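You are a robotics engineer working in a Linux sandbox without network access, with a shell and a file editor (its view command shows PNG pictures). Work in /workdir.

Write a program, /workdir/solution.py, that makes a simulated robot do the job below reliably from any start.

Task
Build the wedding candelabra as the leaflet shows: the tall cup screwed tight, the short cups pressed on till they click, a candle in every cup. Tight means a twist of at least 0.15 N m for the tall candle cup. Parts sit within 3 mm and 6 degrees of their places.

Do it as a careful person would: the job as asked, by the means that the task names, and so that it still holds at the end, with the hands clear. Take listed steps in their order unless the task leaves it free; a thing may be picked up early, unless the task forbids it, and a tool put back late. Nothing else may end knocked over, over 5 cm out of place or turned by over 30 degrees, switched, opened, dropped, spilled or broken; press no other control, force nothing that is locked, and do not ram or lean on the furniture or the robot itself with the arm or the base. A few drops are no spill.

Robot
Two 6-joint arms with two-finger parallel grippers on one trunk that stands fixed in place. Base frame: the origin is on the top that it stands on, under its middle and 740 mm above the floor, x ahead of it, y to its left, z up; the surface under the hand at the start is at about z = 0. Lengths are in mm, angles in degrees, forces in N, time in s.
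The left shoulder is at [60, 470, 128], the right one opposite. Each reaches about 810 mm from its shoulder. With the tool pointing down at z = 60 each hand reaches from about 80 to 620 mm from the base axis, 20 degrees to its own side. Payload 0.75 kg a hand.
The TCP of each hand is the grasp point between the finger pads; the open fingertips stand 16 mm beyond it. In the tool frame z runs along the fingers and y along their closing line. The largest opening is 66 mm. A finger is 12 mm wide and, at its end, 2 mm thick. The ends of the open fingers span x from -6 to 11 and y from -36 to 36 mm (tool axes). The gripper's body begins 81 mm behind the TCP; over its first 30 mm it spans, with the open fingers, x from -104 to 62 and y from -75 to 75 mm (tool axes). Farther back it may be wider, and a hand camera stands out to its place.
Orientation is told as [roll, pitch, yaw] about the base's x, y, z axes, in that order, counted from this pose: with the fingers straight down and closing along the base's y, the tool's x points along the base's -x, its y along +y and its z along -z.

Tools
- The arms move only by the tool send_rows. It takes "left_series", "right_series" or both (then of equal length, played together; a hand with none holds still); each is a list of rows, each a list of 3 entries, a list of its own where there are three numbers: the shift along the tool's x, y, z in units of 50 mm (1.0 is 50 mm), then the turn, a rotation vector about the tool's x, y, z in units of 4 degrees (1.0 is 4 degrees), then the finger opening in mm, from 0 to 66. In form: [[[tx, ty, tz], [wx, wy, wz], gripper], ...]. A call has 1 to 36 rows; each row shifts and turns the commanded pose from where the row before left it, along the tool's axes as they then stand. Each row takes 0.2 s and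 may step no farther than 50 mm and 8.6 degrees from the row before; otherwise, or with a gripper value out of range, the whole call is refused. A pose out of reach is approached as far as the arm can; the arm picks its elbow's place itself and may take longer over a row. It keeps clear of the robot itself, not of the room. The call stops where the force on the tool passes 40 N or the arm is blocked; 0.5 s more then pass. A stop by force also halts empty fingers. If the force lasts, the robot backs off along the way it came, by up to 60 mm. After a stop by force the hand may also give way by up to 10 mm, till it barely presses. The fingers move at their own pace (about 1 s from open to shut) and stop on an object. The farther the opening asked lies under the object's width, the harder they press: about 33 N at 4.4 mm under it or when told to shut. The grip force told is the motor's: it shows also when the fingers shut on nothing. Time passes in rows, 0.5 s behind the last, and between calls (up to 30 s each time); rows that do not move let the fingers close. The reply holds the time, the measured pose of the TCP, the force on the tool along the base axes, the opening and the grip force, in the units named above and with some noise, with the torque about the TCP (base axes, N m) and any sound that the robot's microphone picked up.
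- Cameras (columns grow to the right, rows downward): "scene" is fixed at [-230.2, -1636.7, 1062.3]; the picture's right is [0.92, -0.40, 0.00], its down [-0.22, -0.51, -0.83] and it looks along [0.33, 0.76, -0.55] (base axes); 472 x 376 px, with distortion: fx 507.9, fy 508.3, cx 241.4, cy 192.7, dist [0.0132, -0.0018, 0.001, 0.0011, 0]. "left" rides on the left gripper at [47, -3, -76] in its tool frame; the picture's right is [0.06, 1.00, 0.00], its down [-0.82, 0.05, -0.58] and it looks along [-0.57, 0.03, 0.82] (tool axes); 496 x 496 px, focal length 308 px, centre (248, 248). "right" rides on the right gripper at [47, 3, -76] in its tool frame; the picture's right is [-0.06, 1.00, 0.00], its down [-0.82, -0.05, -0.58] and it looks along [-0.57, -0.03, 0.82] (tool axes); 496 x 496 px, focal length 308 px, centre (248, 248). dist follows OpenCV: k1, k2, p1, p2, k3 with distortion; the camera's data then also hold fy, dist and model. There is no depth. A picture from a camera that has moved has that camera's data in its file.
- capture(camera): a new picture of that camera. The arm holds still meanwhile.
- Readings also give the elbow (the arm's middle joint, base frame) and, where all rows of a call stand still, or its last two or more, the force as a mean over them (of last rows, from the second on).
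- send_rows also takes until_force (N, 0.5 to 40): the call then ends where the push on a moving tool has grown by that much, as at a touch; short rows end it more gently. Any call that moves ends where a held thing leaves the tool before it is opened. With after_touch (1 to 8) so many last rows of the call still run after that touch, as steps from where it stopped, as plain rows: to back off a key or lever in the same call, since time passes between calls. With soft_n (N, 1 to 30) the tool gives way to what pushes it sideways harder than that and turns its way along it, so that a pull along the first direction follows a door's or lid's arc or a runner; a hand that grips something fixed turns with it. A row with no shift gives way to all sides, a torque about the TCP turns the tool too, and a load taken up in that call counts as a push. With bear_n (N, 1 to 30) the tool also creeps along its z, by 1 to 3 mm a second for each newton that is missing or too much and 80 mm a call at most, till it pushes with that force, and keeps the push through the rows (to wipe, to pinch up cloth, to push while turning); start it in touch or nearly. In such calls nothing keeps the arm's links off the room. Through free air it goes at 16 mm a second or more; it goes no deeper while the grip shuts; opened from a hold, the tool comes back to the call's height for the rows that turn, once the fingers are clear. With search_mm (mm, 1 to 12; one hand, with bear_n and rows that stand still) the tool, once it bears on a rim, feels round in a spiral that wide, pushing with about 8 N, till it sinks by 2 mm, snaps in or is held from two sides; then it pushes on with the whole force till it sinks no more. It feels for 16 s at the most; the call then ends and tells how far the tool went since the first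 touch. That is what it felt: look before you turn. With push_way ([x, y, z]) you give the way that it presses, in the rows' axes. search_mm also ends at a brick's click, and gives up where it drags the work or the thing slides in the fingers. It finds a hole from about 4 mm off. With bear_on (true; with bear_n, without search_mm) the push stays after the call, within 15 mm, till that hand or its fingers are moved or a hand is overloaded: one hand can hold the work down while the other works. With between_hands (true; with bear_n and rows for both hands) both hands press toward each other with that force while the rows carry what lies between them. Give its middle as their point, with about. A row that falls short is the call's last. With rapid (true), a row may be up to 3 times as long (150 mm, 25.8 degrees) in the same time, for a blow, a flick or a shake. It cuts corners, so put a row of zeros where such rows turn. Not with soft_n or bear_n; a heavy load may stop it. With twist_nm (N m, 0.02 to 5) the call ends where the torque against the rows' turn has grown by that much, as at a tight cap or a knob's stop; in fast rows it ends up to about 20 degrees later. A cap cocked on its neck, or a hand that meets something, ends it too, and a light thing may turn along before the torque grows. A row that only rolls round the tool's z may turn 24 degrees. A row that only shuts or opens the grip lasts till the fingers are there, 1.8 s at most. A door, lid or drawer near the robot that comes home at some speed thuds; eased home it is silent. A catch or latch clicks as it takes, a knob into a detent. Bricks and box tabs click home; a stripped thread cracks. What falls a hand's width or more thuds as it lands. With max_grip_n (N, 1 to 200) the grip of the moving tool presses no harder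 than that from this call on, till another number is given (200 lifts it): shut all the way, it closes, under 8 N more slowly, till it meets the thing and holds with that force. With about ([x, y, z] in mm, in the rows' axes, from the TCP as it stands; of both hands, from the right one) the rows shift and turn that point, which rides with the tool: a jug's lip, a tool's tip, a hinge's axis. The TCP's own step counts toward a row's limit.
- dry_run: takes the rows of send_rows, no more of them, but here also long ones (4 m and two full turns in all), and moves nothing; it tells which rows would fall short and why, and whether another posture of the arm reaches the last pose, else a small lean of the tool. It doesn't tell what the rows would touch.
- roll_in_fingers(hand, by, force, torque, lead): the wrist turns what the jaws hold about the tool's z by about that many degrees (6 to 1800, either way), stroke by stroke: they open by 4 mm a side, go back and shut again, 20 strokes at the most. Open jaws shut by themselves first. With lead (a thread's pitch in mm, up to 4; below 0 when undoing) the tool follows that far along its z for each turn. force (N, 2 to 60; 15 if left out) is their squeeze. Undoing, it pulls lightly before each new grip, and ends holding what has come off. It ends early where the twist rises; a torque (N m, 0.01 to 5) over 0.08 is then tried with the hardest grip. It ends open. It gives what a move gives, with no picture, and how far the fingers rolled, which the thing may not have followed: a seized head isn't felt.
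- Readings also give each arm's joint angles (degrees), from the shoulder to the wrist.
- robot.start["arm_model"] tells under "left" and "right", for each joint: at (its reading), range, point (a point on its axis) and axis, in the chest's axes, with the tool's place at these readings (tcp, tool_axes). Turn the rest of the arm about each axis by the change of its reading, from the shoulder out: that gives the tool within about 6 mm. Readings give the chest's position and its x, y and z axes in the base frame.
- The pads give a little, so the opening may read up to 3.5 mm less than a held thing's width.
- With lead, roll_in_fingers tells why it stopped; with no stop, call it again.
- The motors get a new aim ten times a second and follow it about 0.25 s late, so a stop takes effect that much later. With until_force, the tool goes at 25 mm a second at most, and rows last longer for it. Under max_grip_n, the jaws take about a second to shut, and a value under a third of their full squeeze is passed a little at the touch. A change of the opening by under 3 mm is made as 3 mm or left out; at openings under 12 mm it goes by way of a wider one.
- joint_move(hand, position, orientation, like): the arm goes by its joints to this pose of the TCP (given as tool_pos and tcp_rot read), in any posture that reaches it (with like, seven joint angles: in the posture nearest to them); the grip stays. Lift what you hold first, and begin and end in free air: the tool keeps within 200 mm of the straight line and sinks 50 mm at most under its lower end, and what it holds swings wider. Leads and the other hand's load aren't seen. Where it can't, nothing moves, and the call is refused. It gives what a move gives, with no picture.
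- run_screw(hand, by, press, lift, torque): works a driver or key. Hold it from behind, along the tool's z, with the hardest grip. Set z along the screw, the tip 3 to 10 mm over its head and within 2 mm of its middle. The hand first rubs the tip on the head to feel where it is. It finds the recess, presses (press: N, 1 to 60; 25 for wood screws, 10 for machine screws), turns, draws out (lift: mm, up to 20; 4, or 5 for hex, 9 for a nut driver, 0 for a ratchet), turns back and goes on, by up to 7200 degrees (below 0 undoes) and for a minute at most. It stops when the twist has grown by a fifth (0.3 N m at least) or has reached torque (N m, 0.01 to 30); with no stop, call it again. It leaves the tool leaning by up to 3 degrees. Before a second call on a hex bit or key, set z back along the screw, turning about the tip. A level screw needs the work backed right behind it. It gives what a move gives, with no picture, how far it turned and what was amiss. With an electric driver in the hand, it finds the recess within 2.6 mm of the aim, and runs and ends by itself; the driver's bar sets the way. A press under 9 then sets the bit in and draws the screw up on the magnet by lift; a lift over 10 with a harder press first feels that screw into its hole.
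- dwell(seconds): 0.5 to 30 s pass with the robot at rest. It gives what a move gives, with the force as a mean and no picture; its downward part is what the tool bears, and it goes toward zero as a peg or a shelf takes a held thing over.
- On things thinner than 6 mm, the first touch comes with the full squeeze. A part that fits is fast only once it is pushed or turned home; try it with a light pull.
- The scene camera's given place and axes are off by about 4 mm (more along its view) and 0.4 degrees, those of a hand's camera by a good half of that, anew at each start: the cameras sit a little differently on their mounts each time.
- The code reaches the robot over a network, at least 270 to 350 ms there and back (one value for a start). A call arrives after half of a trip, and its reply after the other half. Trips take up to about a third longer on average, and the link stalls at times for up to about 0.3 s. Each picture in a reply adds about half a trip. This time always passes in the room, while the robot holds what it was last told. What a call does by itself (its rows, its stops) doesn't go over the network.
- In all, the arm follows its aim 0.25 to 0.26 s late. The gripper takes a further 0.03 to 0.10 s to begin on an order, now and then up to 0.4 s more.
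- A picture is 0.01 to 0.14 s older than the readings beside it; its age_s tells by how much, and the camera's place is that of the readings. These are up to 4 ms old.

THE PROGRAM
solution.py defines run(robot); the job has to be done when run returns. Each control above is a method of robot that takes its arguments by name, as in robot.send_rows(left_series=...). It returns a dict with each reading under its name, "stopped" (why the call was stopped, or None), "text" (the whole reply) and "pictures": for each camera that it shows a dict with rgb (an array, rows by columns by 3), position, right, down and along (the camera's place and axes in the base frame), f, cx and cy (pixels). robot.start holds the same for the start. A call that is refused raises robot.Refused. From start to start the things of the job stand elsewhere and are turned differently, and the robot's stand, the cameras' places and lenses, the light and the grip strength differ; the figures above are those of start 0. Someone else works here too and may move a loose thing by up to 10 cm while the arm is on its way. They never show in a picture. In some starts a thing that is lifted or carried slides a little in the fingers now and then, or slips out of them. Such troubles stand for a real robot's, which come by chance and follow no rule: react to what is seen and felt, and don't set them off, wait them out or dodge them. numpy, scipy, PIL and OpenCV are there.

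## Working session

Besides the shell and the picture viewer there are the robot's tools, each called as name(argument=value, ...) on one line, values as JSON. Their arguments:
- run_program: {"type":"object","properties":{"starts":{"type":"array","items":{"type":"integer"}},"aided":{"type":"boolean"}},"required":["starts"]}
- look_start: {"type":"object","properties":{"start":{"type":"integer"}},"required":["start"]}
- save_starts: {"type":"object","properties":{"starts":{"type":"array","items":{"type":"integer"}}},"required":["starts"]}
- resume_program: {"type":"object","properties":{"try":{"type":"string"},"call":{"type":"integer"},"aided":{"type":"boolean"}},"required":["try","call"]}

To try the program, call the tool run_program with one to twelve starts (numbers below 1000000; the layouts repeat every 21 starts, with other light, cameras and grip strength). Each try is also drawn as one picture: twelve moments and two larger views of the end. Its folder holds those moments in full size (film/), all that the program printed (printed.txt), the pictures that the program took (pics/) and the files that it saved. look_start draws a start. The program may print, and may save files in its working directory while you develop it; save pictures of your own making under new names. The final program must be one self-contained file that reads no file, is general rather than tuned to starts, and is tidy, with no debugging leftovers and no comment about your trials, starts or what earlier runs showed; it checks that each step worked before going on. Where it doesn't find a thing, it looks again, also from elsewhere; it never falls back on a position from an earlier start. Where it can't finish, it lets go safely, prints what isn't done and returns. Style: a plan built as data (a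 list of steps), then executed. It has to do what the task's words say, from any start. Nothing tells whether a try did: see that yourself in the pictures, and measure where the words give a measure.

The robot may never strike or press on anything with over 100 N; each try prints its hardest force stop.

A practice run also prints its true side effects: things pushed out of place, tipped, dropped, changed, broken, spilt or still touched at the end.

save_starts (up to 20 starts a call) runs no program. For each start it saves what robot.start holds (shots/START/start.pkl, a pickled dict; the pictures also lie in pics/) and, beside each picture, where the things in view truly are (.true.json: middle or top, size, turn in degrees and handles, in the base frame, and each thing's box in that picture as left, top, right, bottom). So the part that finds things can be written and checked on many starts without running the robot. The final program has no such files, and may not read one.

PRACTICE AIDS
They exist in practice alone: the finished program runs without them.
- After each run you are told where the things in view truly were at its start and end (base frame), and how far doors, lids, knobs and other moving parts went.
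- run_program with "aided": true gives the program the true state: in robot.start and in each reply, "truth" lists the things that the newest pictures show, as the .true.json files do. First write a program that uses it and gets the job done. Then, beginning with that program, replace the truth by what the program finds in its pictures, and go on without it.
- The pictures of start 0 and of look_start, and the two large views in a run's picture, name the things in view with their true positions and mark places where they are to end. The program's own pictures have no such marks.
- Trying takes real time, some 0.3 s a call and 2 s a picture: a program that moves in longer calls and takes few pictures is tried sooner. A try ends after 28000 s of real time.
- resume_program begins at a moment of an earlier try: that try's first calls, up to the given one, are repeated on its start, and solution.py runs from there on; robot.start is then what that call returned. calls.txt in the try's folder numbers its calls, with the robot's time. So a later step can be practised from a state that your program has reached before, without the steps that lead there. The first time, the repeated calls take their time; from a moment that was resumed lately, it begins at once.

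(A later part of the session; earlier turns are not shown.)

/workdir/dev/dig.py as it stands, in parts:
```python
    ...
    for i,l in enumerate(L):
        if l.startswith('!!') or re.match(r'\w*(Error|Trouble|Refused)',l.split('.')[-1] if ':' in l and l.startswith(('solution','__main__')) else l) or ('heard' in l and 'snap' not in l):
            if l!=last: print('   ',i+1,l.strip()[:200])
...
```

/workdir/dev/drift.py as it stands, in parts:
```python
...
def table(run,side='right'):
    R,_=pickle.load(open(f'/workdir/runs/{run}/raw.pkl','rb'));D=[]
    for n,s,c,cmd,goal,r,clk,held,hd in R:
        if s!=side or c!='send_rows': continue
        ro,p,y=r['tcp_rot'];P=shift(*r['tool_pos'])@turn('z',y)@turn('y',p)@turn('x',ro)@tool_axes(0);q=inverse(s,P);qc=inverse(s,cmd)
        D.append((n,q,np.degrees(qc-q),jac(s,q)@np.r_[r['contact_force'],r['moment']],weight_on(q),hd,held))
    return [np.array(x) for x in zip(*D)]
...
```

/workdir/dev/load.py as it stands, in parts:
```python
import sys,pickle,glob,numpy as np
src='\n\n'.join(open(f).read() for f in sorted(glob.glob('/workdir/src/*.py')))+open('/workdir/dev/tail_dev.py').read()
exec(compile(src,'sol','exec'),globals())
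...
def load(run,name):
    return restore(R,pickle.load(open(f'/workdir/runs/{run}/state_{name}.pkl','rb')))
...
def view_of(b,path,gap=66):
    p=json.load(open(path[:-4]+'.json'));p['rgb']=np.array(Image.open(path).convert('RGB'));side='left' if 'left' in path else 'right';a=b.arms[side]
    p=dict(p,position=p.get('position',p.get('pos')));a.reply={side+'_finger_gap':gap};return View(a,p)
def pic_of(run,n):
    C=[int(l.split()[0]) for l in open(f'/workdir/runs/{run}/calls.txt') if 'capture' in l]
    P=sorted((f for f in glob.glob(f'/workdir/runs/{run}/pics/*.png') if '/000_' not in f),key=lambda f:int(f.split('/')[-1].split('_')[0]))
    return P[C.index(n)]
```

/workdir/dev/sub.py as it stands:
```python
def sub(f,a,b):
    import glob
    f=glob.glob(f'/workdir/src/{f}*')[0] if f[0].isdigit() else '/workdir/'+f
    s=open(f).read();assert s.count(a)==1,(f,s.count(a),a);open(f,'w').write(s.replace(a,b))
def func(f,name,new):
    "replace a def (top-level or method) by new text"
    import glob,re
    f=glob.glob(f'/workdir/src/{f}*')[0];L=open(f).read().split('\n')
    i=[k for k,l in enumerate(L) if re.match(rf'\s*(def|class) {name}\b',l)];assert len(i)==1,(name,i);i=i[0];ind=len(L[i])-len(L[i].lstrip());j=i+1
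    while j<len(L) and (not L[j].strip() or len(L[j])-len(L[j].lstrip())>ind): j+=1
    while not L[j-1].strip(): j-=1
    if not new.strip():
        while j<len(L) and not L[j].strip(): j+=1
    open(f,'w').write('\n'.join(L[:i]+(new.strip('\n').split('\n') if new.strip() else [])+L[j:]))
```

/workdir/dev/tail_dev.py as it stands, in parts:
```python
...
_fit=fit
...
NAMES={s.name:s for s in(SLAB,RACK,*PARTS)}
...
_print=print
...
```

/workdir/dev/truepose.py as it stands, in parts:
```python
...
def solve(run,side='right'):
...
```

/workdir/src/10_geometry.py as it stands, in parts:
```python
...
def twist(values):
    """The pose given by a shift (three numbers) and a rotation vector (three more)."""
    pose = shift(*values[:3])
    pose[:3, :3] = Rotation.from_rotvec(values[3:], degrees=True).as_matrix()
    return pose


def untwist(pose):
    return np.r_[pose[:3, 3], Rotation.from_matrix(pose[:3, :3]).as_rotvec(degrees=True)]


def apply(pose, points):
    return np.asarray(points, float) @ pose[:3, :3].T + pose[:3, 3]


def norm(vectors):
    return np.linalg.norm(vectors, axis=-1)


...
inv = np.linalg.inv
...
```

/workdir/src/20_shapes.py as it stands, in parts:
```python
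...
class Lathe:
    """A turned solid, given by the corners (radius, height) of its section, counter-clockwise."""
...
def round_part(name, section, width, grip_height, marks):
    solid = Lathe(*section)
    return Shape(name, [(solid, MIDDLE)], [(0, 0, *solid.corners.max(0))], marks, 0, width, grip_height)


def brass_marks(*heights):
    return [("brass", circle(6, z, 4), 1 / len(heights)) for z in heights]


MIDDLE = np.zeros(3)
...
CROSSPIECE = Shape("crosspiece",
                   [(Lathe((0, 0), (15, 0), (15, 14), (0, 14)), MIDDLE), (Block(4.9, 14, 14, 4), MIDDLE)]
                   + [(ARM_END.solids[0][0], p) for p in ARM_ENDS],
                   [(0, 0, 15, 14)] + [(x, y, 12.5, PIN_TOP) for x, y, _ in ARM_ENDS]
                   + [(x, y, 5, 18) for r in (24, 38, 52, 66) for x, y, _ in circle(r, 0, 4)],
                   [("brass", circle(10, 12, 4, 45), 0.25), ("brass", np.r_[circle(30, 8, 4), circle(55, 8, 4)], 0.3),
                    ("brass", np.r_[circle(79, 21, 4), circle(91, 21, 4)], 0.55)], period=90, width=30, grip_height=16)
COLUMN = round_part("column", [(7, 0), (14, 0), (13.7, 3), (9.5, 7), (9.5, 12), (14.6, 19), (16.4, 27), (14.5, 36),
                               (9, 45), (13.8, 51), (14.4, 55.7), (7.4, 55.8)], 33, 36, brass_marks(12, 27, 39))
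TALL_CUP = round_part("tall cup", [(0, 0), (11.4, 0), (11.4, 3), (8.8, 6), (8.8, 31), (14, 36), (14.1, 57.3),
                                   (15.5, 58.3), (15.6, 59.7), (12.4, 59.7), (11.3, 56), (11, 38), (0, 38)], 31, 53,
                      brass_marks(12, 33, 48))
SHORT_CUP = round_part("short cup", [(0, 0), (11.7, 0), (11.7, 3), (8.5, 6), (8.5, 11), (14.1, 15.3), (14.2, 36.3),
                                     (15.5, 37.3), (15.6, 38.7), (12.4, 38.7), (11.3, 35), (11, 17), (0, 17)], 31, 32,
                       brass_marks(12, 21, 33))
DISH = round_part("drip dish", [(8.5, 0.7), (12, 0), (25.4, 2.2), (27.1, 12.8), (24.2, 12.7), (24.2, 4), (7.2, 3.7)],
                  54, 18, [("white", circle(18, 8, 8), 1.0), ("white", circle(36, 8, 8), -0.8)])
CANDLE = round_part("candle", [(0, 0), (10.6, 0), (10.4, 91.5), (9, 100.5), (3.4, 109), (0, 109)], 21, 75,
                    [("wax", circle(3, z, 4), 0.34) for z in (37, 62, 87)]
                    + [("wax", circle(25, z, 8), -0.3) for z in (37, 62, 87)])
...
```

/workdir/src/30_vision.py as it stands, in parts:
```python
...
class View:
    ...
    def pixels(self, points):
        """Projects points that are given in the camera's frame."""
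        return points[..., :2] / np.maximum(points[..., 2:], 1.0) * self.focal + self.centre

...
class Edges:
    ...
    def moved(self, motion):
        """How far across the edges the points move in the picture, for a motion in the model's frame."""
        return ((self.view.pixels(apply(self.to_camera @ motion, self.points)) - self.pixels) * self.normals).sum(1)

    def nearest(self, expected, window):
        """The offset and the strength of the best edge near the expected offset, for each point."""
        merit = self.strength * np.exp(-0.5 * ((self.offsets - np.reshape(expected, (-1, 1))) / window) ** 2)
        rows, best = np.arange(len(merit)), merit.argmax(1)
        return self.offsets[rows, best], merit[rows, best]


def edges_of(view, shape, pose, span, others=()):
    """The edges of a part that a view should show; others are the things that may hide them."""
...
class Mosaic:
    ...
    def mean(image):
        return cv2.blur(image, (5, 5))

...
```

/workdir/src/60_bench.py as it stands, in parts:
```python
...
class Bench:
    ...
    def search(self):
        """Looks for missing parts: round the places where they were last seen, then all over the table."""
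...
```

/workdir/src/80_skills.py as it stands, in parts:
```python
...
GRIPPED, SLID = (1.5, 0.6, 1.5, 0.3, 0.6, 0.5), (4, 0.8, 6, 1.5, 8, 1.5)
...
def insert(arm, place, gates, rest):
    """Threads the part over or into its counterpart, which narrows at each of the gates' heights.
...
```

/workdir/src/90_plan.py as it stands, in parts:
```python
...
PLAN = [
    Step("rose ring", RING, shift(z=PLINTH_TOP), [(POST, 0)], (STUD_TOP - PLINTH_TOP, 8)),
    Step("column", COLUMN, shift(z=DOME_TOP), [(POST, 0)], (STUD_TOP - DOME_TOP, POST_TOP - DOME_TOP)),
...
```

View /workdir/view/t.png

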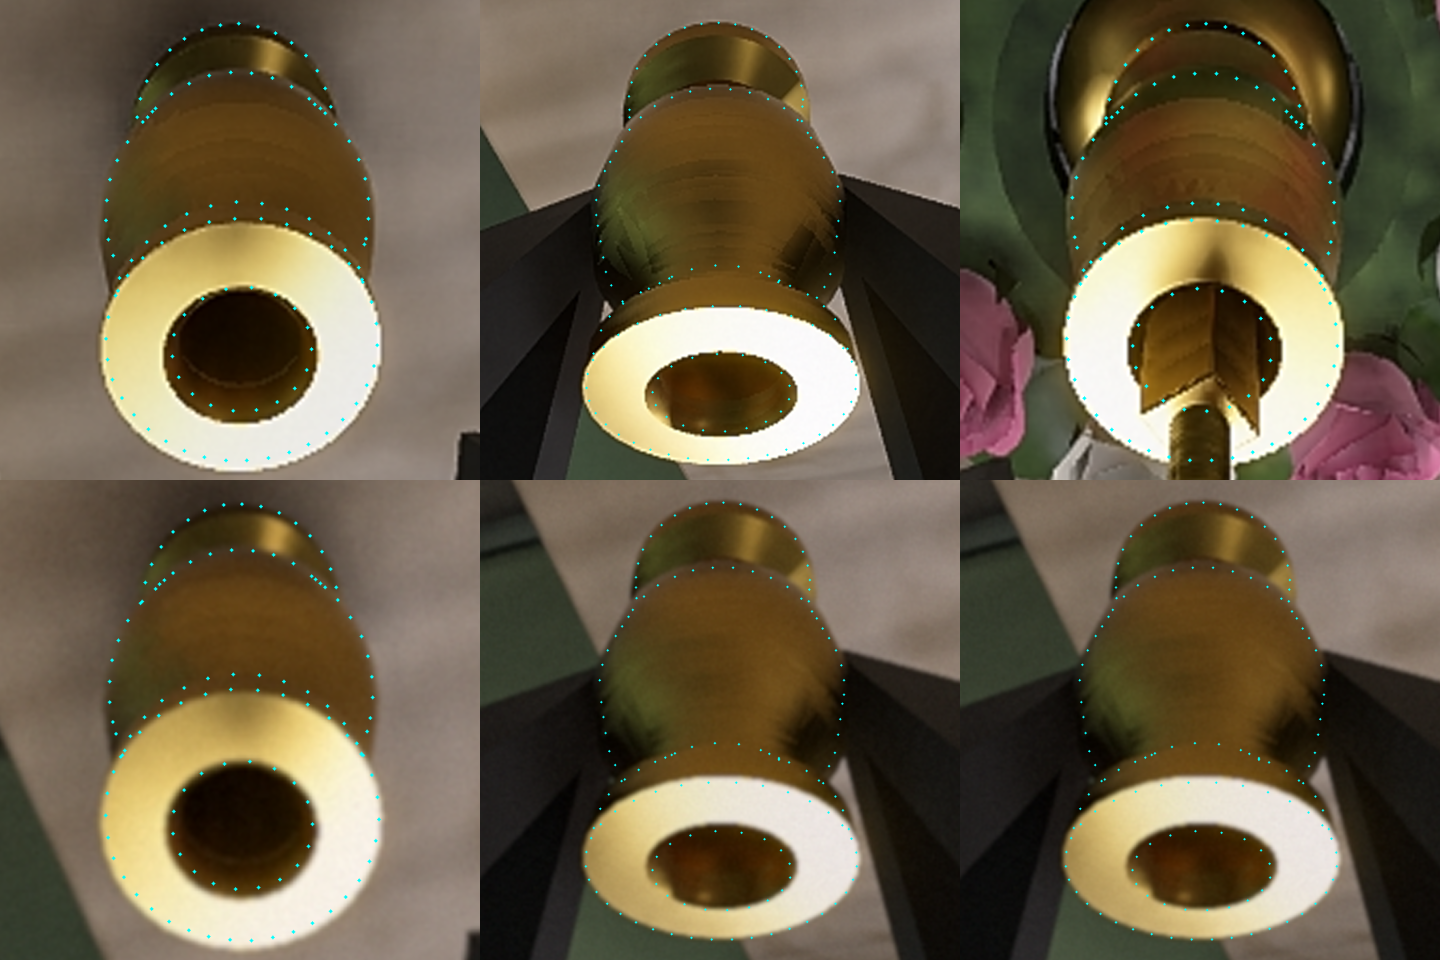

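```bash
cd /workdir; cat > dev/prof2.py <<'E'
import sys;sys.path.insert(0,'/workdir/dev')
from load import *
from load import _print,_fit
np.set_printoptions(precision=2,sign=' ')
def gather(name,z_seat,runs):
    D=[]
    for d in runs:
        run=d.split('/')[-1]
        try: b=load(run,'survey');raw,V=pickle.load(open(d+'/raw.pkl','rb'))
        except Exception: continue
        F=[v for v in V if v[1]==name and len(v[5])==1];prev=None;n=0
        for v in F:
            side,j,gap,num=v[5][0];kind=None
            if tuple(v[6][:2])==(4,4) and v[4]>.4: kind='table'
            elif tuple(v[6])==GRIPPED and prev=='table': kind='held'
            elif tuple(v[6][:3])==(1.2,1.2,1.2) and v[4]>.4: kind='seat'
            prev=kind
            if kind:
                w=view_of(b,pic_of(run,num),gap);pose=v[3].copy()
                if kind=='seat' and z_seat is None: continue
                if kind=='seat': pose[2,3]=z_seat
                D.append([kind,w,pose,v[2],v[7]]);n+=1
                if n>=6: break
    return D
SP={'table':(2,2,.3,0,0,1),'seat':(2,2,.3,0,0,1),'held':(.6,.6,.4,.2,.4,.3)}
def refine(shape,corners,D,solid=0,rounds=4,prior=.6):
    c=np.array(corners,float);c0=c.copy()
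    for it in range(rounds):
        shape.solids[solid]=(Lathe(*c),MIDDLE);n=c.size;N=np.eye(n)/prior**2;g=-(c-c0).ravel()/prior**2;Q=[];dd={k:[] for k in SP}
        for e in D:
            kind,w,pose,start,pivot=e;sp=np.maximum(np.array(SP[kind],float),1e-3)
            if not shape.period: sp[5]=sp[5] if kind=='held' else 1e-3
            p0=start if kind=='held' else pose
            p,q=_fit(shape,p0,[w],sp,(),pivot);gone=untwist(inv(p0@pivot)@p@pivot);Q.append(q);dd[kind].append(gone)
            E=edges_of(w,shape,p,4)
            if E is None or q<.35: continue
            off,m=E.nearest(0,1.5);P=E.points;r=norm(P[:,:2]);rz=np.c_[r,P[:,2]];st=np.roll(c,-1,0)-c
            t=(((rz[:,None]-c)*st).sum(2)/(st**2).sum(1)).clip(0,1);dist=norm(rz[:,None]-c-t[...,None]*st);k=dist.argmin(1);t=t[np.arange(len(k)),k];on=dist.min(1)<.05
            px=lambda X:((w.pixels(apply(E.to_camera,X))-E.pixels)*E.normals).sum(1)
            dr=px(P+np.c_[P[:,:2]/r[:,None],0*r]*.01)/.01;dz=px(P+(0,0,.01))/.01
            J=np.zeros((len(P),len(c),2));ii=np.arange(len(P))
            for kk,s in((k,1-t),((k+1)%len(c),t)): J[ii,kk,0]+=s*dr*on;J[ii,kk,1]+=s*dz*on
            J=J.reshape(len(P),-1);S=np.transpose([E.moved(pivot@twist(s)@inv(pivot))/.01 for s in .01*np.eye(6)]);W=m/(1+off**2)
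            A=np.c_[J,S];H=A.T@(A*W[:,None]);h=A.T@(W*off);H[n:,n:]+=np.diag(sp**-2.)*4;h[n:]-=gone/sp**2*4
            K=H[:n,n:]@inv(H[n:,n:]);N+=H[:n,:n]-K@H[n:,:n];g+=h[:n]-K@h[n:]
        fix=np.c_[c0[:,0]==0,c0[:,1]==0].ravel();N+=np.diag(fix*1e6);c=c+np.linalg.solve(N,g).reshape(-1,2);c[np.c_[c0[:,0]==0,c0[:,1]==0]]=0
        _print(it,'q %.3f'%np.mean(Q),*[f'{k} {np.median(v,0)[:5]}' for k,v in dd.items() if v])
    _print([tuple(float(x) for x in row) for row in np.round(c,1)]);shape.solids[solid]=(Lathe(*c),MIDDLE);return c
RUNS=sorted(glob.glob('/workdir/runs/02[23]_start*'))
if __name__=='__main__':
    D=gather('column',34,RUNS);_print(len(D))
    refine(COLUMN,[(7.5,0),(14,0),(13.9,3),(9.5,7),(9.5,12),(13,16.5),(15.6,22),(16.7,28),(15.6,34),(13,39.5),(9,45),(14.2,51.5),(14.8,55.8),(7.8,55.8)],D,rounds=5)
E
time python3 dev/prof2.py
```

```text
54
0 q 0.702 table [ 0.31 -0.16  0.31  0.00  0.00] seat [ 1.58 -0.04  0.35  0.00  0.00] held [ 0.12  0.01 -0.19 -0.02  0.08]
1 q 0.787 table [ 0.48 -0.17  0.20  0.00  0.00] seat [ 1.65 -0.03  0.42  0.00  0.00] held [-0.14 -0.01  0.09 -0.02  0.09]
2 q 0.821 table [ 0.54 -0.17  0.17  0.00  0.00] seat [ 1.73 -0.03  0.35  0.00  0.00] held [-0.30 -0.01  0.20 -0.03  0.05]
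3 q 0.825 table [ 0.57 -0.18  0.13  0.00  0.00] seat [ 1.75 -0.03  0.33  0.00  0.00] held [-0.39 -0.01  0.27 -0.05  0.01]
4 q 0.813 table [ 0.59 -0.18  0.10  0.00  0.00] seat [ 1.79 -0.02  0.32  0.00  0.00] held [-0.38 -0.01  0.32 -0.04  0.00]
[(7.5, 0.0), (14.5, 0.0), (14.7, 4.0), (9.5, 7.0), (9.5, 12.0), (13.7, 16.0), (16.1, 21.7), (17.2, 28.0), (16.3, 34.1), (12.9, 39.4), (8.7, 45.3), (14.4, 51.3), (14.9, 55.9), (8.1, 55.8)]
real	0m16.531s
user	0m15.309s
sys	0m1.147s
```

```bash
cd /workdir; cat > /tmp/b.py <<'E'
import sys;sys.path.insert(0,'/workdir/dev')
from prof2 import *
from load import _print
for name,z,sh in (('crosspiece',90,CROSSPIECE),('tall cup',None,TALL_CUP),('short cup',None,SHORT_CUP),('drip dish',111,DISH),('candle',None,CANDLE)):
    D=gather(name,z,RUNS);_print(name,len(D));_print([tuple(map(float,r)) for r in sh.solids[0][0].corners])
    refine(sh,sh.solids[0][0].corners,D,rounds=4,prior=.4)
E
time python3 /tmp/b.py
```

```text
crosspiece 51
[(0.0, 0.0), (15.0, 0.0), (15.0, 14.0), (0.0, 14.0)]
0 q 0.800 table [-0.02  0.01  0.07 -0.00 -0.00] seat [ 0.19  0.14  0.14  0.00 -0.00] held [ 0.07 -0.03 -0.20 -0.01  0.01]
1 q 0.797 table [-0.06  0.05 -0.02  0.00 -0.00] seat [ 0.12  0.10  0.06  0.00 -0.00] held [ 0.18 -0.04 -0.08 -0.00  0.14]
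2 q 0.806 table [-0.02  0.02 -0.05  0.00 -0.00] seat [ 0.16  0.13  0.04  0.00 -0.00] held [ 0.12 -0.04 -0.06 -0.01  0.17]
3 q 0.822 table [-0.02  0.01 -0.05  0.00  0.00] seat [ 0.17  0.13  0.04  0.00 -0.00] held [ 0.19 -0.05 -0.02 -0.00  0.19]
[(0.0, 0.0), (15.3, 0.0), (15.1, 14.2), (0.0, 14.0)]
tall cup 56
[(0.0, 0.0), (11.4, 0.0), (11.4, 3.0), (8.8, 6.0), (8.8, 31.0), (14.0, 36.0), (14.1, 57.3), (15.5, 58.3), (15.6, 59.7), (12.4, 59.7), (11.3, 56.0), (11.0, 38.0), (0.0, 38.0)]
0 q 0.670 table [-0.02 -0.00  0.07  0.00  0.00] held [ 0.29  0.03 -0.36  0.02 -0.01]
1 q 0.713 table [-0.02 -0.08  0.08  0.00  0.00] held [ 0.24  0.01  0.07  0.00 -0.05]
2 q 0.719 table [ 0.08 -0.07  0.07  0.00  0.00] held [ 0.12 -0.01  0.22 -0.01 -0.04]
3 q 0.723 table [ 0.04 -0.10  0.08  0.00  0.00] held [ 0.14 -0.01  0.20 -0.01 -0.05]
[(0.0, 0.0), (11.7, 0.0), (11.8, 3.0), (8.9, 6.0), (8.9, 31.0), (14.1, 37.1), (14.7, 57.6), (15.3, 58.6), (15.8, 59.8), (12.6, 59.7), (11.9, 56.5), (10.9, 38.0), (0.0, 38.0)]
short cup 98
[(0.0, 0.0), (11.7, 0.0), (11.7, 3.0), (8.5, 6.0), (8.5, 11.0), (14.1, 15.3), (14.2, 36.3), (15.5, 37.3), (15.6, 38.7), (12.4, 38.7), (11.3, 35.0), (11.0, 17.0), (0.0, 17.0)]
0 q 0.760 table [-0.13 -0.08  0.44  0.00 -0.00] held [ 0.26  0.00 -0.39 -0.01 -0.25]
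1 q 0.859 table [-0.01 -0.03  0.22  0.00 -0.00] held [-0.09 -0.03  0.03 -0.02  0.00]
2 q 0.859 table [ 0.02  0.01  0.17  0.00  0.00] held [-0.09 -0.03  0.07 -0.02 -0.00]
3 q 0.856 table [ 0.03  0.02  0.14  0.00  0.00] held [-0.09 -0.02  0.07 -0.02  0.00]
[(0.0, 0.0), (11.8, 0.0), (11.9, 3.0), (8.5, 6.0), (8.4, 11.1), (14.2, 16.4), (14.9, 37.0), (15.2, 37.6), (15.9, 38.7), (12.7, 38.6), (11.8, 35.6), (10.8, 16.9), (0.0, 17.0)]
drip dish 96
[(8.5, 0.7), (12.0, 0.0), (25.4, 2.2), (27.1, 12.8), (24.2, 12.7), (24.2, 4.0), (7.2, 3.7)]
0 q 0.788 table [ 0.06  0.06 -0.22 -0.00  0.00] seat [ 0.06  0.00  0.23  0.00 -0.00] held [-0.27  0.01  0.14 -0.02  0.04]
1 q 0.854 table [-0.07 -0.09 -0.10 -0.00  0.00] seat [-0.28  0.01  0.41  0.00 -0.00] held [-0.04 -0.00  0.15 -0.03 -0.03]
2 q 0.865 table [-0.07 -0.09 -0.11 -0.00  0.00] seat [-0.29  0.01  0.40  0.00 -0.00] held [-0.06 -0.01  0.19 -0.03 -0.06]
3 q 0.876 table [-0.07 -0.09 -0.12 -0.00  0.00] seat [-0.28  0.01  0.39  0.00 -0.00] held [-0.08 -0.01  0.19 -0.03 -0.09]
[(9.7, -0.2), (12.0, 0.0), (25.5, 2.2), (26.9, 13.1), (24.2, 12.9), (23.3, 5.4), (7.4, 4.0)]
candle 92
[(0.0, 0.0), (10.6, 0.0), (10.4, 91.5), (9.0, 100.5), (3.4, 109.0), (0.0, 109.0)]
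0 q 0.782 table [ 0.01  0.02 -0.03  0.00  0.00] held [-0.46 -0.23  0.12  0.01 -0.43]
1 q 0.787 table [ 0.04  0.03  0.01  0.00  0.00] held [-0.41 -0.20  0.03 -0.00 -0.35]
2 q 0.790 table [ 0.03  0.02  0.03  0.00  0.00] held [-0.27 -0.19  0.01  0.02 -0.26]
3 q 0.799 table [ 0.04  0.02  0.04  0.00  0.00] held [-0.30 -0.21  0.03 -0.01 -0.31]
[(0.0, 0.0), (10.5, 0.0), (10.4, 89.3), (9.0, 100.0), (3.6, 108.9), (0.0, 109.0)]
real	1m34.640s
user	1m26.926s
sys	0m6.267s
```

```bash
cd /workdir; cat > /tmp/e.py <<'E'
import sys,re;sys.path.insert(0,'/workdir/dev')
from sub import *
s=open('/workdir/src/20_shapes.py').read()
a=s.index('COLUMN = round_part');b=s.index('DISH = round_part')
s=s[:a]+'''COLUMN = round_part("column", [(7.5, 0), (14.5, 0), (14.6, 4), (9.5, 7), (9.5, 12), (13.7, 16), (16.1, 21.7), (17.1, 28),
                               (16.2, 34), (12.9, 39.4), (8.8, 45.3), (14.4, 51.3), (14.9, 55.9), (8.1, 55.9)], 33, 36,
                    brass_marks(12, 27, 39))
TALL_CUP = round_part("tall cup", [(0, 0), (11.8, 0), (11.8, 3), (8.9, 6), (8.9, 31), (14.1, 37.1), (14.7, 57.6),
                                   (15.3, 58.6), (15.8, 59.7), (12.6, 59.7), (11.9, 56.5), (10.9, 38), (0, 38)], 31, 53,
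                      brass_marks(12, 33, 48))
SHORT_CUP = round_part("short cup", [(0, 0), (11.8, 0), (11.9, 3), (8.5, 6), (8.5, 11), (14.2, 16.4), (14.8, 37),
                                     (15.2, 37.6), (15.9, 38.7), (12.7, 38.7), (11.8, 35.6), (10.9, 17), (0, 17)], 31, 32,
                       brass_marks(12, 21, 33))
'''+s[b:]
s=s.replace('(Lathe((0, 0), (15, 0), (15, 14), (0, 14)), MIDDLE)','(Lathe((0, 0), (15.3, 0), (15.2, 14), (0, 14)), MIDDLE)')
open('/workdir/src/20_shapes.py','w').write(s)
E
python3 /tmp/e.py; n=$(grep -n "^STEP 16" runs/023_start12/log.txt | cut -d: -f1); tail -n +$n runs/023_start12/log.txt | grep -v "^#[0-9]* [lr] " | cut -c1-210 | head -70
```

```text
STEP 16 near candle clock 2105.0
>> take candle left [445.3 146.3   8.0] [-40.0 506.0  85.2   0.0  38.0  -0.0] -> [-72.4 627.8 209.9   0.8  38.0  -0.0] cost 1.8
#1363 look ('ner candle', [445.0, 145.0, 63.0], -90.0, 0) ('drip dish', [338.0, -45.0, 118.0], -43.0, 0) ('ner candle', [338.0, -46.0, 189.0], -102.0, 0)
   fit214 candle q0.67 d [-0.7  0.1 -0.0 -0.0  0.0  0.0] at [444.6 146.3   8.0] lean 0.0 yaw -0.0
>> sight_seat 
#1378 look ('ner candle', [446.0, 146.0, 95.0], -98.0, 0) ('drip dish', [338.0, -45.0, 118.0], -43.0, 0) ('ner candle', [338.0, -46.0, 189.0], -102.0, 0)
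   fit215 candle q0.84 d [ 1.4 -0.0  1.0 -0.0  0.1  0.1] at [446.4 147.1  52.3] lean 0.1 yaw -40.9
   fit216 candle q0.74 d [-2.5 -0.2 -4.5 -0.2 -0.3  0.1] at [446.7 147.0  59.0] lean 0.4 yaw -40.8
#1381 look ('ner candle', [184.0, -80.0, 219.0], -129.0, 0) ('drip dish', [249.0, -127.0, 118.0], -10.0, 0) ('ble plinth', [334.0, -131.0, 58.0], -93.0, 0)
   fit217 candle q0.77 d [-0.4 -0.0 -0.6 -0.0 -0.1  0.1] at [185.2 -79.0 176.7] lean 0.4 yaw -71.8
   fit218 candle q0.76 d [-5.4 -0.1 -7.6 -0.1 -0.5  0.0] at [185.3 -79.3 185.1] lean 0.1 yaw -71.7
#1383 look ('ner candle', [270.0, -52.0, 219.0], -128.0, 0) ('ner candle', [338.0, -46.0, 189.0], -102.0, 0) ('candle cup', [338.0, -46.0, 136.0], 83.0, 0)
   fit219 candle q0.64 d [ 0.0  0.0 -0.2  0.0  0.1 -0.1] at [270.9 -50.7 177.3] lean 0.4 yaw -71.4
   fit220 candle q0.65 d [ 2.4  0.1  3.5  0.1  0.8 -0.1] at [270.7 -50.3 173.0] lean 0.9 yaw -71.5
#1385 look ('drip dish', [249.0, -127.0, 118.0], -10.0, 0) ('ner candle', [248.0, -124.0, 227.0], -129.0, 1) ('ble plinth', [334.0, -131.0, 58.0], -93.0, 0)
   fit221 candle q0.67 d [-0.1 -0.0  0.1 -0.0 -0.1  0.1] at [ 249.7 -124.0  185.1] lean 0.4 yaw -71.5
   fit222 candle q0.65 d [-4.9 -0.2 -6.7 -0.2 -0.7  0.1] at [ 249.9 -124.4  193.4] lean 1.1 yaw -71.4
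   fit223 short cup q0.80 d [ 0.4  0.5 -0.1  0.0 -0.0 -0.0] at [ 249.8 -125.1  115.9] lean 0.0 yaw -1.6
>> insert candle [ 249.8 -125.1  132.6] held [49.7  0.8 60.0 -0.3 37.7  1.1]
!! near candle: the candle sticks 13 mm above its place
>> back_off 
>> sight_seat 
#1515 look ('drip dish', [249.0, -127.0, 118.0], -10.0, 0) ('ner candle', [248.0, -126.0, 191.0], -128.0, 1) ('bra column', [333.0, -132.0, 62.0], 114.0, 0)
   fit224 candle q0.69 d [-0.5 -0.0 -0.4 -0.2  0.1  0.5] at [ 249.7 -125.9  149.4] lean 0.8 yaw -72.3
   fit225 candle q0.70 d [-3.6 -0.1 -4.1 -0.5  0.3  0.3] at [ 249.7 -125.8  154.2] lean 0.7 yaw -72.0
#1517 look ('ner candle', [268.0, -49.0, 216.0], -127.0, 0) ('ner candle', [338.0, -46.0, 189.0], -102.0, 0) ('candle cup', [338.0, -46.0, 136.0], 83.0, 0)
   fit226 candle q0.61 d [ 0.6 -0.1  0.6 -0.1  0.1  0.1] at [268.7 -47.9 173.7] lean 0.3 yaw -71.6
   fit227 candle q0.64 d [-0.0 -0.1  0.0 -0.1  0.4  0.1] at [268.6 -47.8 174.6] lean 0.5 yaw -71.5
#1519 look ('ner candle', [183.0, -79.0, 224.0], -127.0, 0) ('drip dish', [249.0, -127.0, 118.0], -10.0, 0) ('bra column', [333.0, -132.0, 62.0], 114.0, 0)
   fit228 candle q0.74 d [ 0.3 -0.0  0.6 -0.0 -0.2  0.1] at [184.8 -78.5 181.1] lean 0.2 yaw -71.6
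   fit229 candle q0.77 d [-4.5 -0.2 -5.9 -0.1 -0.4  0.0] at [184.8 -78.6 189.1] lean 0.4 yaw -71.5
#1521 look ('ner candle', [248.0, -124.0, 232.0], -127.0, 1) ('drip dish', [249.0, -127.0, 118.0], -10.0, 0) ('bra column', [333.0, -132.0, 62.0], 114.0, 0)
   fit230 candle q0.66 d [ 0.4  0.0  0.3  0.0 -0.1 -0.0] at [ 249.0 -124.2  188.7] lean 1.1 yaw -71.6
   fit231 candle q0.71 d [-4.5 -0.2 -6.7 -0.1 -0.8  0.0] at [ 249.3 -124.5  197.2] lean 1.8 yaw -71.5
   fit232 short cup q0.80 d [ 0.3  0.7  0.1  0.0 -0.0 -0.0] at [ 249.8 -124.9  116.1] lean 0.0 yaw -1.6
>> insert candle [ 249.8 -124.9  132.8] held [50.4  1.6 61.0 -0.8 37.7  1.7]
!! near candle: the candle sticks 12 mm above its place
>> back_off 
>> put_aside 
>> set_down 
#1636 look ('ner candle', [151.0, -127.0, 81.0], -136.0, 4) ('drip dish', [249.0, -127.0, 118.0], -10.0, 0) ('bra column', [333.0, -132.0, 62.0], 114.0, 0)
   fit233 candle q0.74 d [ 0.9 -0.1 -1.3 -0.1  0.7  0.3] at [ 151.9 -125.9   36.9] lean 0.5 yaw -79.7
   fit234 candle q0.95 d [ 7.1  0.1  9.0 -0.3  3.7  0.2] at [ 151.4 -123.1   25.2] lean 3.5 yaw -79.6
>> let_go candle at [ 148.0 -128.0    0.0] off [ 3.0 -3.4 -0.3]
#1656 look ('drip dish', [249.0, -127.0, 118.0], -10.0, 0) ('ner candle', [330.0, -216.0, 189.0], -170.0, 0) ('candle cup', [330.0, -216.0, 136.0], -132.0, 0)
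#1658 look ('ner candle', [330.0, -216.0, 189.0], -170.0, 0) ('candle cup', [330.0, -216.0, 136.0], -132.0, 0) ('drip dish', [331.0, -215.0, 118.0], -14.0, 0)
   fit235 plinth q0.56 d [-0.3 -1.0 -0.0  0.0 -0.0 -1.3] at [ 333.5 -128.1    0.0] lean 0.0 yaw -3.4
   fit236 plinth q0.48 d [ 1.5  2.3 -0.0  0.0  0.0 -3.0] at [ 333.4 -128.2   -0.0] lean 0.0 yaw -3.0
   fit237 crosspiece q0.83 d [ 0.0 -0.3 -0.0  0.0 -0.0 -0.0] at [ 334.1 -129.3   90.3] lean 0.0 yaw -2.9
>> take candle right [ 148.0 -128.0    0.0] [ 75.6 356.2  76.8   4.4  30.0  -0.0] -> [ 61.3 396.5 209.4   5.8  30.0  -0.0] cost 0.0
#1661 look ('ner candle', [150.0, -130.0, 55.0], -136.0, 0) ('drip dish', [249.0, -127.0, 118.0], -10.0, 0) ('bra column', [333.0, -132.0, 62.0], 114.0, 0)
   fit238 candle q0.81 d [ 0.5  1.9 -0.0  0.0  0.0  0.0] at [ 149.9 -128.1   -0.0] lean 0.0 yaw -80.0
>> sight_seat 
#1676 look ('ner candle', [149.0, -130.0, 106.0], -136.0, 1) ('drip dish', [249.0, -127.0, 118.0], -10.0, 0) ('bra column', [333.0, -132.0, 62.0], 114.0, 0)
   fit239 candle q0.86 d [-0.9 -0.3  0.1 -0.1 -0.7  0.2] at [ 149.9 -126.3   51.2] lean 0.8 yaw 80.0
   fit240 candle q0.93 d [ 0.7 -0.2 -0.1 -0.2 -2.3  0.1] at [ 149.9 -125.8   50.5] lean 2.3 yaw 80.1
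#1678 look ('ner candle', [192.0, -148.0, 234.0], -149.0, 1) ('drip dish', [249.0, -127.0, 118.0], -10.0, 0) ('bra column', [333.0, -132.0, 62.0], 114.0, 0)
   fit241 candle q0.87 d [ 0.4 -0.2  0.9 -0.0 -0.4  0.1] at [ 193.3 -145.7  178.9] lean 0.3 yaw 66.9
   fit242 candle q0.84 d [ 1.1 -0.1  0.4 -0.1 -1.1  0.0] at [ 193.3 -145.6  179.0] lean 1.0 yaw 66.9
#1680 look ('ner candle', [275.0, -182.0, 234.0], -149.0, 1) ('drip dish', [249.0, -127.0, 118.0], -10.0, 0) ('ner candle', [330.0, -216.0, 189.0], -170.0, 0)
   fit243 candle q0.71 d [ 0.1 -0.1  0.1 -0.1  0.0  0.1] at [ 275.7 -179.7  177.7] lean 0.2 yaw 67.1
   fit244 candle q0.70 d [ 0.1 -0.1  0.0 -0.1 -0.0  0.0] at [ 275.7 -179.7  177.7] lean 0.2 yaw 67.2
#1682 look ('ner candle', [248.0, -125.0, 232.0], -148.0, 1) ('drip dish', [249.0, -127.0, 118.0], -10.0, 0) ('bra column', [333.0, -132.0, 62.0], 114.0, 0)
   fit245 candle q0.70 d [-0.3  0.1  0.3  0.0  0.2 -0.1] at [ 249.2 -122.7  176.2] lean 0.2 yaw 67.5
   fit246 candle q0.73 d [-1.0  0.0  0.8  0.1  0.9 -0.0] at [ 249.2 -122.7  176.2] lean 0.7 yaw 67.5
   fit247 short cup q0.81 d [ 0.4 -0.3  0.3  0.0  0.0 -0.0] at [ 249.5 -125.3  116.3] lean 0.0 yaw -2.9
>> insert candle [ 249.5 -125.3  133.0] held [39.3  0.2 67.0 -0.5 29.1  0.2]
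>> let_go candle at [ 249.5 -125.3  133.0] off [ 0.7  1.7 -0.5]
>> confirm 
#1705 look ('drip dish', [249.0, -127.0, 118.0], -10.0, 0) ('ner candle', [249.0, -127.0, 189.0], -148.0, 0) ('bra column', [333.0, -132.0, 62.0], 114.0, 0)
```

```bash
cd /workdir; cat > dev/slid.py <<'E'
import sys;sys.path.insert(0,'/workdir/dev')
from load import *
from load import _print,_fit
import re
np.set_printoptions(precision=2,sign=' ')
KEY={'candle':'ner candle','short cup':'candle cup','tall cup':'candle cup','column':'bra column','drip dish':'drip dish','crosspiece':'crosspiece','rose ring':'rose ring'}
HALF={'candle':55,'short cup':19.5,'tall cup':30,'column':28,'drip dish':6.7,'crosspiece':18,'rose ring':19}
def held_views(runs):
    for d in runs:
        run=d.split('/')[-1]
        try: b=load(run,'survey');raw,V=pickle.load(open(d+'/raw.pkl','rb'))
        except Exception: continue
        L=open(d+'/log.txt').read()
        for v in V:
            if tuple(v[6])==GRIPPED:
                side,j,gap,num=v[5][0];m=re.search(rf'#{num} look (.*)',L);sh=NAMES[v[1]];c=apply(v[2],(0,0,HALF[v[1]]))
                T=[np.array(t[1]) for t in eval('['+m.group(1).replace(') (','),(')+']') if t[0]==KEY[v[1]][-10:] and norm(np.array(t[1])-c)<25]
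                yield run,num,sh,(lambda run=run,b=b,num=num,gap=gap:view_of(b,pic_of(run,num),gap)),v[2],v[7],(T[0]-c if T else None)
if __name__=='__main__':
    import collections;S=collections.defaultdict(list)
    for run,num,sh,w,pose,pivot,err in held_views(sorted(glob.glob('/workdir/runs/019_start*')+glob.glob('/workdir/runs/02[23]_start*'))):
        if err is not None:
            S[sh.name].append(err)
            if abs(err[2])>4.5 or norm(err[:2])>5: _print(run,num,sh.name,err)
    for k,v in S.items(): _print(k,len(v),np.median(v,0),np.std(v,0))
E
python3 dev/slid.py | head -60
```

```text
022_start10 134 rose ring [ 6.69  2.39  0.51]
022_start10 136 rose ring [ 4.89  1.96 -4.81]
022_start10 138 rose ring [ 5.70  2.18  2.71]
022_start10 140 rose ring [ 5.53  1.51  2.45]
022_start10 209 column [ 7.39  1.40 -0.50]
022_start10 211 column [ 5.36  2.92 -1.58]
022_start10 213 column [ 5.30  4.06 -1.10]
022_start10 215 column [ 5.20  3.59 -1.35]
022_start10 301 short cup [ 4.69  2.09 -0.58]
022_start10 327 crosspiece [ 5.04  1.43 -0.64]
022_start10 329 crosspiece [ 5.20  2.37 -0.29]
022_start10 331 crosspiece [ 4.72  2.46 -0.77]
022_start10 333 crosspiece [ 4.88  2.58 -1.19]
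022_start10 382 tall cup [ 5.62  0.89  0.41]
022_start10 387 tall cup [ 5.00  2.07 -0.79]
022_start10 485 drip dish [ 4.81  2.32  0.50]
022_start10 637 drip dish [ 4.86  1.83 -0.66]
022_start10 639 drip dish [ 4.45  2.66 -0.64]
022_start10 641 drip dish [ 4.41  2.75  0.27]
022_start10 828 short cup [ 5.01  2.17 -1.35]
022_start10 830 short cup [ 5.83  2.10 -1.03]
022_start10 890 short cup [ 5.27  2.58 -0.62]
022_start10 892 short cup [ 4.82  2.66 -0.77]
022_start10 894 short cup [ 4.49  2.75 -0.36]
022_start10 950 candle [ 4.66  2.01  0.51]
022_start10 1000 candle [ 5.03  1.88  0.86]
022_start10 1006 candle [ 4.55  2.11  0.93]
022_start10 1168 candle [ 4.65  2.06  1.66]
022_start4 127 rose ring [ 8.43 -0.77  0.09]
022_start4 129 rose ring [ 9.15 -2.09 -0.21]
022_start4 131 rose ring [ 9.68 -2.01 -0.43]
022_start4 194 column [ 8.14 -2.77  0.16]
022_start4 196 column [ 8.04  0.05 -2.06]
022_start4 198 column [ 8.24 -0.20 -2.15]
022_start4 200 column [ 8.70 -0.13 -1.58]
022_start4 299 short cup [ 7.09 -2.04  0.53]
022_start4 326 crosspiece [ 6.34 -1.86 -0.06]
022_start4 328 crosspiece [ 7.12 -1.76 -0.34]
022_start4 332 crosspiece [ 7.83 -1.42 -1.93]
022_start5 125 rose ring [ 3.57 -3.51  0.05]
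022_start5 193 column [ 4.25 -2.94 -2.14]
022_start5 195 column [ 4.54 -2.31 -1.94]
022_start5 557 drip dish [ 1.56 -4.86  0.31]
022_start5 684 drip dish [ 1.99 -4.75  0.29]
022_start5 1068 candle [ 3.49 -4.16  0.66]
022_start5 1111 candle [ 3.73 -4.08  0.28]
022_start6 498 drip dish [-1.37 -4.85  1.10]
022_start6 1108 candle [-2.80 -4.34 -0.15]
022_start7 113 rose ring [-1.65  4.98  0.37]
022_start7 115 rose ring [-3.52  4.32  0.25]
022_start7 199 column [-1.77  4.78 -1.18]
022_start7 201 column [-2.09  5.62 -2.31]
022_start7 203 column [-1.17  5.86 -2.33]
022_start7 264 short cup [-4.10  4.70 -0.37]
022_start7 352 crosspiece [-3.87  4.14  0.42]
022_start7 354 crosspiece [-3.37  4.59 -0.96]
022_start7 398 tall cup [-2.58  4.96 -1.88]
022_start7 400 tall cup [-2.35  5.30 -2.02]
022_start7 490 drip dish [-4.40  3.33 -0.28]
022_start7 493 drip dish [-4.59  4.74  0.56]
```

```bash
cd /workdir; sed -i 's/if abs(err\[2\])>4.5 or norm(err\[:2\])>5:/if abs(err[2])>3.8:/' dev/slid.py; python3 dev/slid.py | head -50
```

```text
022_start10 136 rose ring [ 4.89  1.96 -4.81]
023_start11 354 crosspiece [ 0.89 -1.25 -6.43]
023_start12 441 crosspiece [-0.69 -1.62 -4.72]
023_start12 1148 candle [ 0.94 -1.65 -6.31]
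023_start12 1378 candle [ -0.87  -0.73 -13.92]
023_start12 1381 candle [ -1.25  -0.60 -11.91]
023_start12 1383 candle [ -1.35  -1.00 -13.17]
023_start12 1385 candle [ -1.35  -0.52 -13.13]
023_start12 1515 candle [ -0.92  -0.57 -12.71]
023_start12 1517 candle [ -0.96  -0.70 -13.56]
023_start12 1519 candle [ -1.53  -0.72 -12.70]
023_start12 1521 candle [ -0.74  -0.79 -12.13]
023_start12 1636 candle [ -1.14   1.01 -10.37]
023_start19 387 tall cup [ 13.97   0.46 -10.33]
023_start19 390 tall cup [ 9.00  4.81 -7.21]
023_start5 291 short cup [ 0.95 -2.28 -7.87]
023_start5 834 short cup [ 3.01 -2.01 -8.77]
023_start5 1148 candle [ 2.09 -4.85 -5.52]
023_start8 149 rose ring [-4.93  5.55 -9.98]
023_start8 154 rose ring [-8.07  3.34 -9.25]
rose ring 73 [ 1.05 -0.77  0.20] [ 4.03  3.57  1.88]
column 76 [ 1.11  0.59 -1.34] [ 3.90  3.30  0.80]
short cup 156 [ 1.40 -0.84 -0.45] [ 3.70  2.83  1.13]
crosspiece 54 [ 1.32 -1.09 -0.64] [ 3.83  3.31  1.22]
tall cup 60 [ 0.52 -0.64 -0.96] [ 3.65  3.26  1.61]
drip dish 263 [ 0.54 -1.03  0.21] [ 3.51  3.08  0.65]
candle 287 [ 0.86 -0.69  0.23] [ 3.72  3.06  2.40]
```

```bash
cd /workdir; for c in "11 354" "12 441" "12 1148" "19 387" "5 291" "5 834" "5 1148" "8 149"; do set -- $c; echo "--- $c"; grep -A16 "^#$2 look" runs/023_start$1/log.txt | grep -v "^#[0-9]* [lr] " | sed 's/) (.*//' | cut -c1-130 | head -9; done
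```

```text
--- 11 354
#354 look ('crosspiece', [393.0, -88.0, 177.0], -94.0, 1
   fit35 crosspiece q0.87 d [ 1.4 -0.0  4.9 -0.0  0.5  0.1] at [391.7 -87.2 160.4] lean 0.7 yaw -2.1
   fit36 crosspiece q0.88 d [ 1.2 -0.0  5.2  0.1  0.8  0.7] at [391.8 -87.1 160.1] lean 0.9 yaw -2.8
#356 look ('rose ring', [409.0, -132.0, 43.0], 87.0, 0
   fit37 crosspiece q0.90 d [-0.2  0.0  0.3 -0.0  0.0  0.1] at [ 407.3 -132.6  130.8] lean 1.4 yaw -2.1
   fit38 crosspiece q0.86 d [-0.2 -0.0  0.4 -0.0  0.0  0.6] at [ 407.3 -132.5  130.8] lean 1.4 yaw -2.6
#358 look ('rose ring', [409.0, -132.0, 43.0], 87.0, 0
   fit39 crosspiece q0.90 d [ 0.0 -0.0  0.0 -0.0  0.1  0.1] at [ 407.7 -133.0  129.1] lean 1.3 yaw -2.2
   fit40 crosspiece q0.88 d [-0.0 -0.1  0.1  0.0  0.0  0.7] at [ 407.7 -132.9  129.1] lean 1.3 yaw -2.8
--- 12 441
#441 look ('crosspiece', [348.0, -113.0, 155.0], -1.0, 1
   fit39 crosspiece q0.70 d [ 1.1  0.0  3.1 -0.0  0.1 -0.0] at [ 347.8 -112.3  138.7] lean 0.7 yaw -1.9
   fit40 crosspiece q0.72 d [-0.1  0.1  4.7 -0.2  0.3 -0.2] at [ 348.6 -111.5  137.0] lean 0.8 yaw -1.6
#443 look ('rose ring', [335.0, -128.0, 43.0], -92.0, 0
   fit41 crosspiece q0.77 d [-1.1  0.0  1.7  0.0  0.1 -0.1] at [ 333.5 -125.1  128.7] lean 1.4 yaw -1.9
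   fit42 crosspiece q0.93 d [-0.8  0.1  0.7 -0.2  2.6 -0.4] at [ 332.6 -125.8  129.9] lean 3.9 yaw -1.6
   fit43 column q0.48 d [-0.7 -2.7 -0.5 -0.0 -0.0 -0.0] at [ 333.7 -128.0   33.5] lean 0.0 yaw -1.8
   fit44 post q0.60 d [ 0.5  1.9 -0.4  0.0 -0.0  0.0] at [ 334.3 -126.2   -0.9] lean 0.0 yaw -1.8
>> insert crosspiece [ 334.3 -126.2   89.1] held [ 5.5  0.1 18.7  0.9  3.0 44.4]
--- 12 1148
#1148 look ('ner candle', [443.0, -4.0, 102.0], -91.0, 3
   fit168 candle q0.71 d [-1.6 -0.3  0.1 -0.2 -0.3  0.2] at [442.7  -0.9  53.8] lean 0.7 yaw 50.4
   fit169 candle q0.89 d [ 3.6 -0.4  6.0 -0.5 -5.3  0.1] at [444.8   2.1  46.5] lean 5.0 yaw 50.5
#1150 look ('ner candle', [439.0, -148.0, 229.0], -93.0, 2
   fit170 candle q0.86 d [ 0.1  0.0 -0.2  0.1 -0.1 -0.1] at [ 438.4 -146.9  174.5] lean 0.4 yaw 48.3
   fit171 candle q0.77 d [-3.0  0.4  5.6 -0.1  0.8  0.1] at [ 440.2 -144.1  169.8] lean 1.3 yaw 48.2
#1152 look ('ner candle', [400.0, -115.0, 229.0], -93.0, 2
   fit172 candle q0.82 d [ 0.2 -0.1 -0.1 -0.2 -0.2  0.1] at [ 399.6 -114.0  174.8] lean 0.1 yaw 48.3
   fit173 candle q0.86 d [ 1.1 -0.1  0.8 -0.2 -0.9  0.0] at [ 399.8 -113.6  173.6] lean 0.7 yaw 48.4
--- 19 387
#387 look ('candle cup', [179.0, -732.0, 62.0], -126.0, 1
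   fit52 tall cup q0.49 d [ 2.3  0.6  4.3 -0.4 -0.9 -0.0] at [ 165.5 -730.6   38.1] lean 1.0 yaw -70.0
   fit53 tall cup q0.59 d [-0.3  0.2 11.8 -0.9 -0.1 -0.0] at [ 166.2 -732.4   30.5] lean 1.0 yaw -70.0
#390 look ('candle cup', [380.0, -312.0, 164.0], -27.0, 1
   fit54 tall cup q0.51 d [ 0.4  0.0 -0.5 -0.1 -0.7 -0.0] at [ 371.2 -316.6  141.7] lean 0.6 yaw 29.0
   fit55 tall cup q0.83 d [-2.1 -0.5  6.5 -0.7 -0.1 -0.1] at [ 372.7 -315.8  134.6] lean 0.6 yaw 29.1
#392 look ('candle cup', [358.0, -354.0, 160.0], -27.0, 1
   fit56 tall cup q0.78 d [-0.1 -0.0  0.1  0.0 -0.1  0.0] at [ 350.0 -357.7  130.8] lean 0.7 yaw 29.0
   fit57 tall cup q0.79 d [-0.0 -0.0  0.1  0.1 -0.1  0.0] at [ 350.1 -357.7  130.8] lean 0.6 yaw 29.0
--- 5 291
#291 look ('candle cup', [171.0, -178.0, 45.0], -110.0, 4
   fit33 short cup q0.39 d [ 1.0  0.2  3.2  0.0 -0.5 -0.0] at [ 169.8 -175.9   30.0] lean 0.2 yaw 70.2
   fit34 short cup q0.73 d [ 2.0 -0.0  6.4 -0.4 -4.9  0.1] at [ 170.4 -174.1   26.6] lean 4.6 yaw 70.2
>> let_go short cup at [ 172.0 -176.0    0.0] off [-0.4 -0.4  1.0]
>> take short cup right [323.1  37.4   0.0] [ 62.6 575.0  32.6  -2.6  10.0   0.0] -> [ 80.1 375.0  32.6  -0.1  10.0  -0.0] cost 1.
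--- 5 834
#834 look ('candle cup', [306.0, -13.0, 192.0], 160.0, 9
   fit132 short cup q0.37 d [ 1.3  0.3  3.0 -0.0 -0.3  0.0] at [302.5 -11.1 178.1] lean 0.9 yaw 51.7
   fit133 short cup q0.82 d [ 1.7  0.0  6.9  0.1 -8.1  0.0] at [305.6  -7.7 174.0] lean 8.7 yaw 51.7
#836 look ('candle cup', [378.0, -67.0, 185.0], 160.0, 8
   fit134 short cup q0.82 d [-0.1  0.1  0.1 -0.0  0.2  0.0] at [376.5 -61.3 166.8] lean 7.8 yaw 51.9
   fit135 short cup q0.74 d [-0.1  0.0  0.3  0.0 -0.9  0.0] at [377.1 -60.7 166.6] lean 8.9 yaw 51.9
#838 look ('candle cup', [341.0, -39.0, 160.0], 160.0, 8
   fit136 short cup q0.71 d [-0.1 -0.0  0.2  0.0 -0.4 -0.0] at [340.4 -33.5 141.9] lean 8.1 yaw 51.7
   fit137 short cup q0.78 d [-0.0 -0.1  0.2 -0.1 -1.1 -0.0] at [340.6 -33.2 142.0] lean 8.8 yaw 51.7
--- 5 1148
#1148 look ('ner candle', [427.0, 115.0, 94.0], -80.0, 0
   fit194 candle q0.73 d [-0.3  0.2 -0.6 -0.1 -0.1  0.2] at [424.5 119.6  45.2] lean 0.3 yaw 40.1
   fit195 candle q0.86 d [ 3.7  0.2  3.4 -0.1 -0.2  0.1] at [424.4 119.6  39.5] lean 0.3 yaw 40.2
#1150 look ('ner candle', [323.0, -224.0, 241.0], -69.0, 1
   fit196 candle q0.81 d [ 1.0  0.0  0.4  0.0 -0.1 -0.0] at [ 321.0 -220.5  184.9] lean 0.3 yaw 51.6
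   fit197 candle q0.86 d [ 2.0  0.1  0.8  0.0 -0.7 -0.0] at [ 321.2 -220.2  183.8] lean 0.4 yaw 51.6
#1152 look ('ner candle', [251.0, -167.0, 241.0], -69.0, 1
   fit198 candle q0.92 d [-0.3 -0.1 -0.5 -0.0 -0.0  0.1] at [ 249.1 -164.9  185.5] lean 0.4 yaw 51.8
   fit199 candle q0.89 d [ 0.4 -0.1 -0.7 -0.0 -0.8  0.0] at [ 249.4 -164.6  185.1] lean 0.3 yaw 51.9
--- 8 149
#149 look ('ble plinth', [330.0, -211.0, 58.0], -90.0, 0
   fit8 rose ring q0.24 d [-1.2 -0.4 -2.6  0.2 -0.1 -0.2] at [ 405.5 -195.9  144.9] lean 0.4 yaw 179.4
   fit9 rose ring q0.27 d [-4.0 -0.2 -9.6  1.2 -1.8 -0.7] at [ 405.9 -193.8  153.4] lean 2.4 yaw 179.6
!! rose ring: the rose ring is not seen in the fingers
>> back_off 
>> put_aside 
>> set_down 
#154 look ('rose ring', [211.0, -29.0, 46.0], 0.0, 9
   fit10 rose ring q0.24 d [-1.3 -0.4 -2.5  0.2 -0.1 -0.2] at [219.7 -31.5  39.2] lean 0.4 yaw -179.8
```

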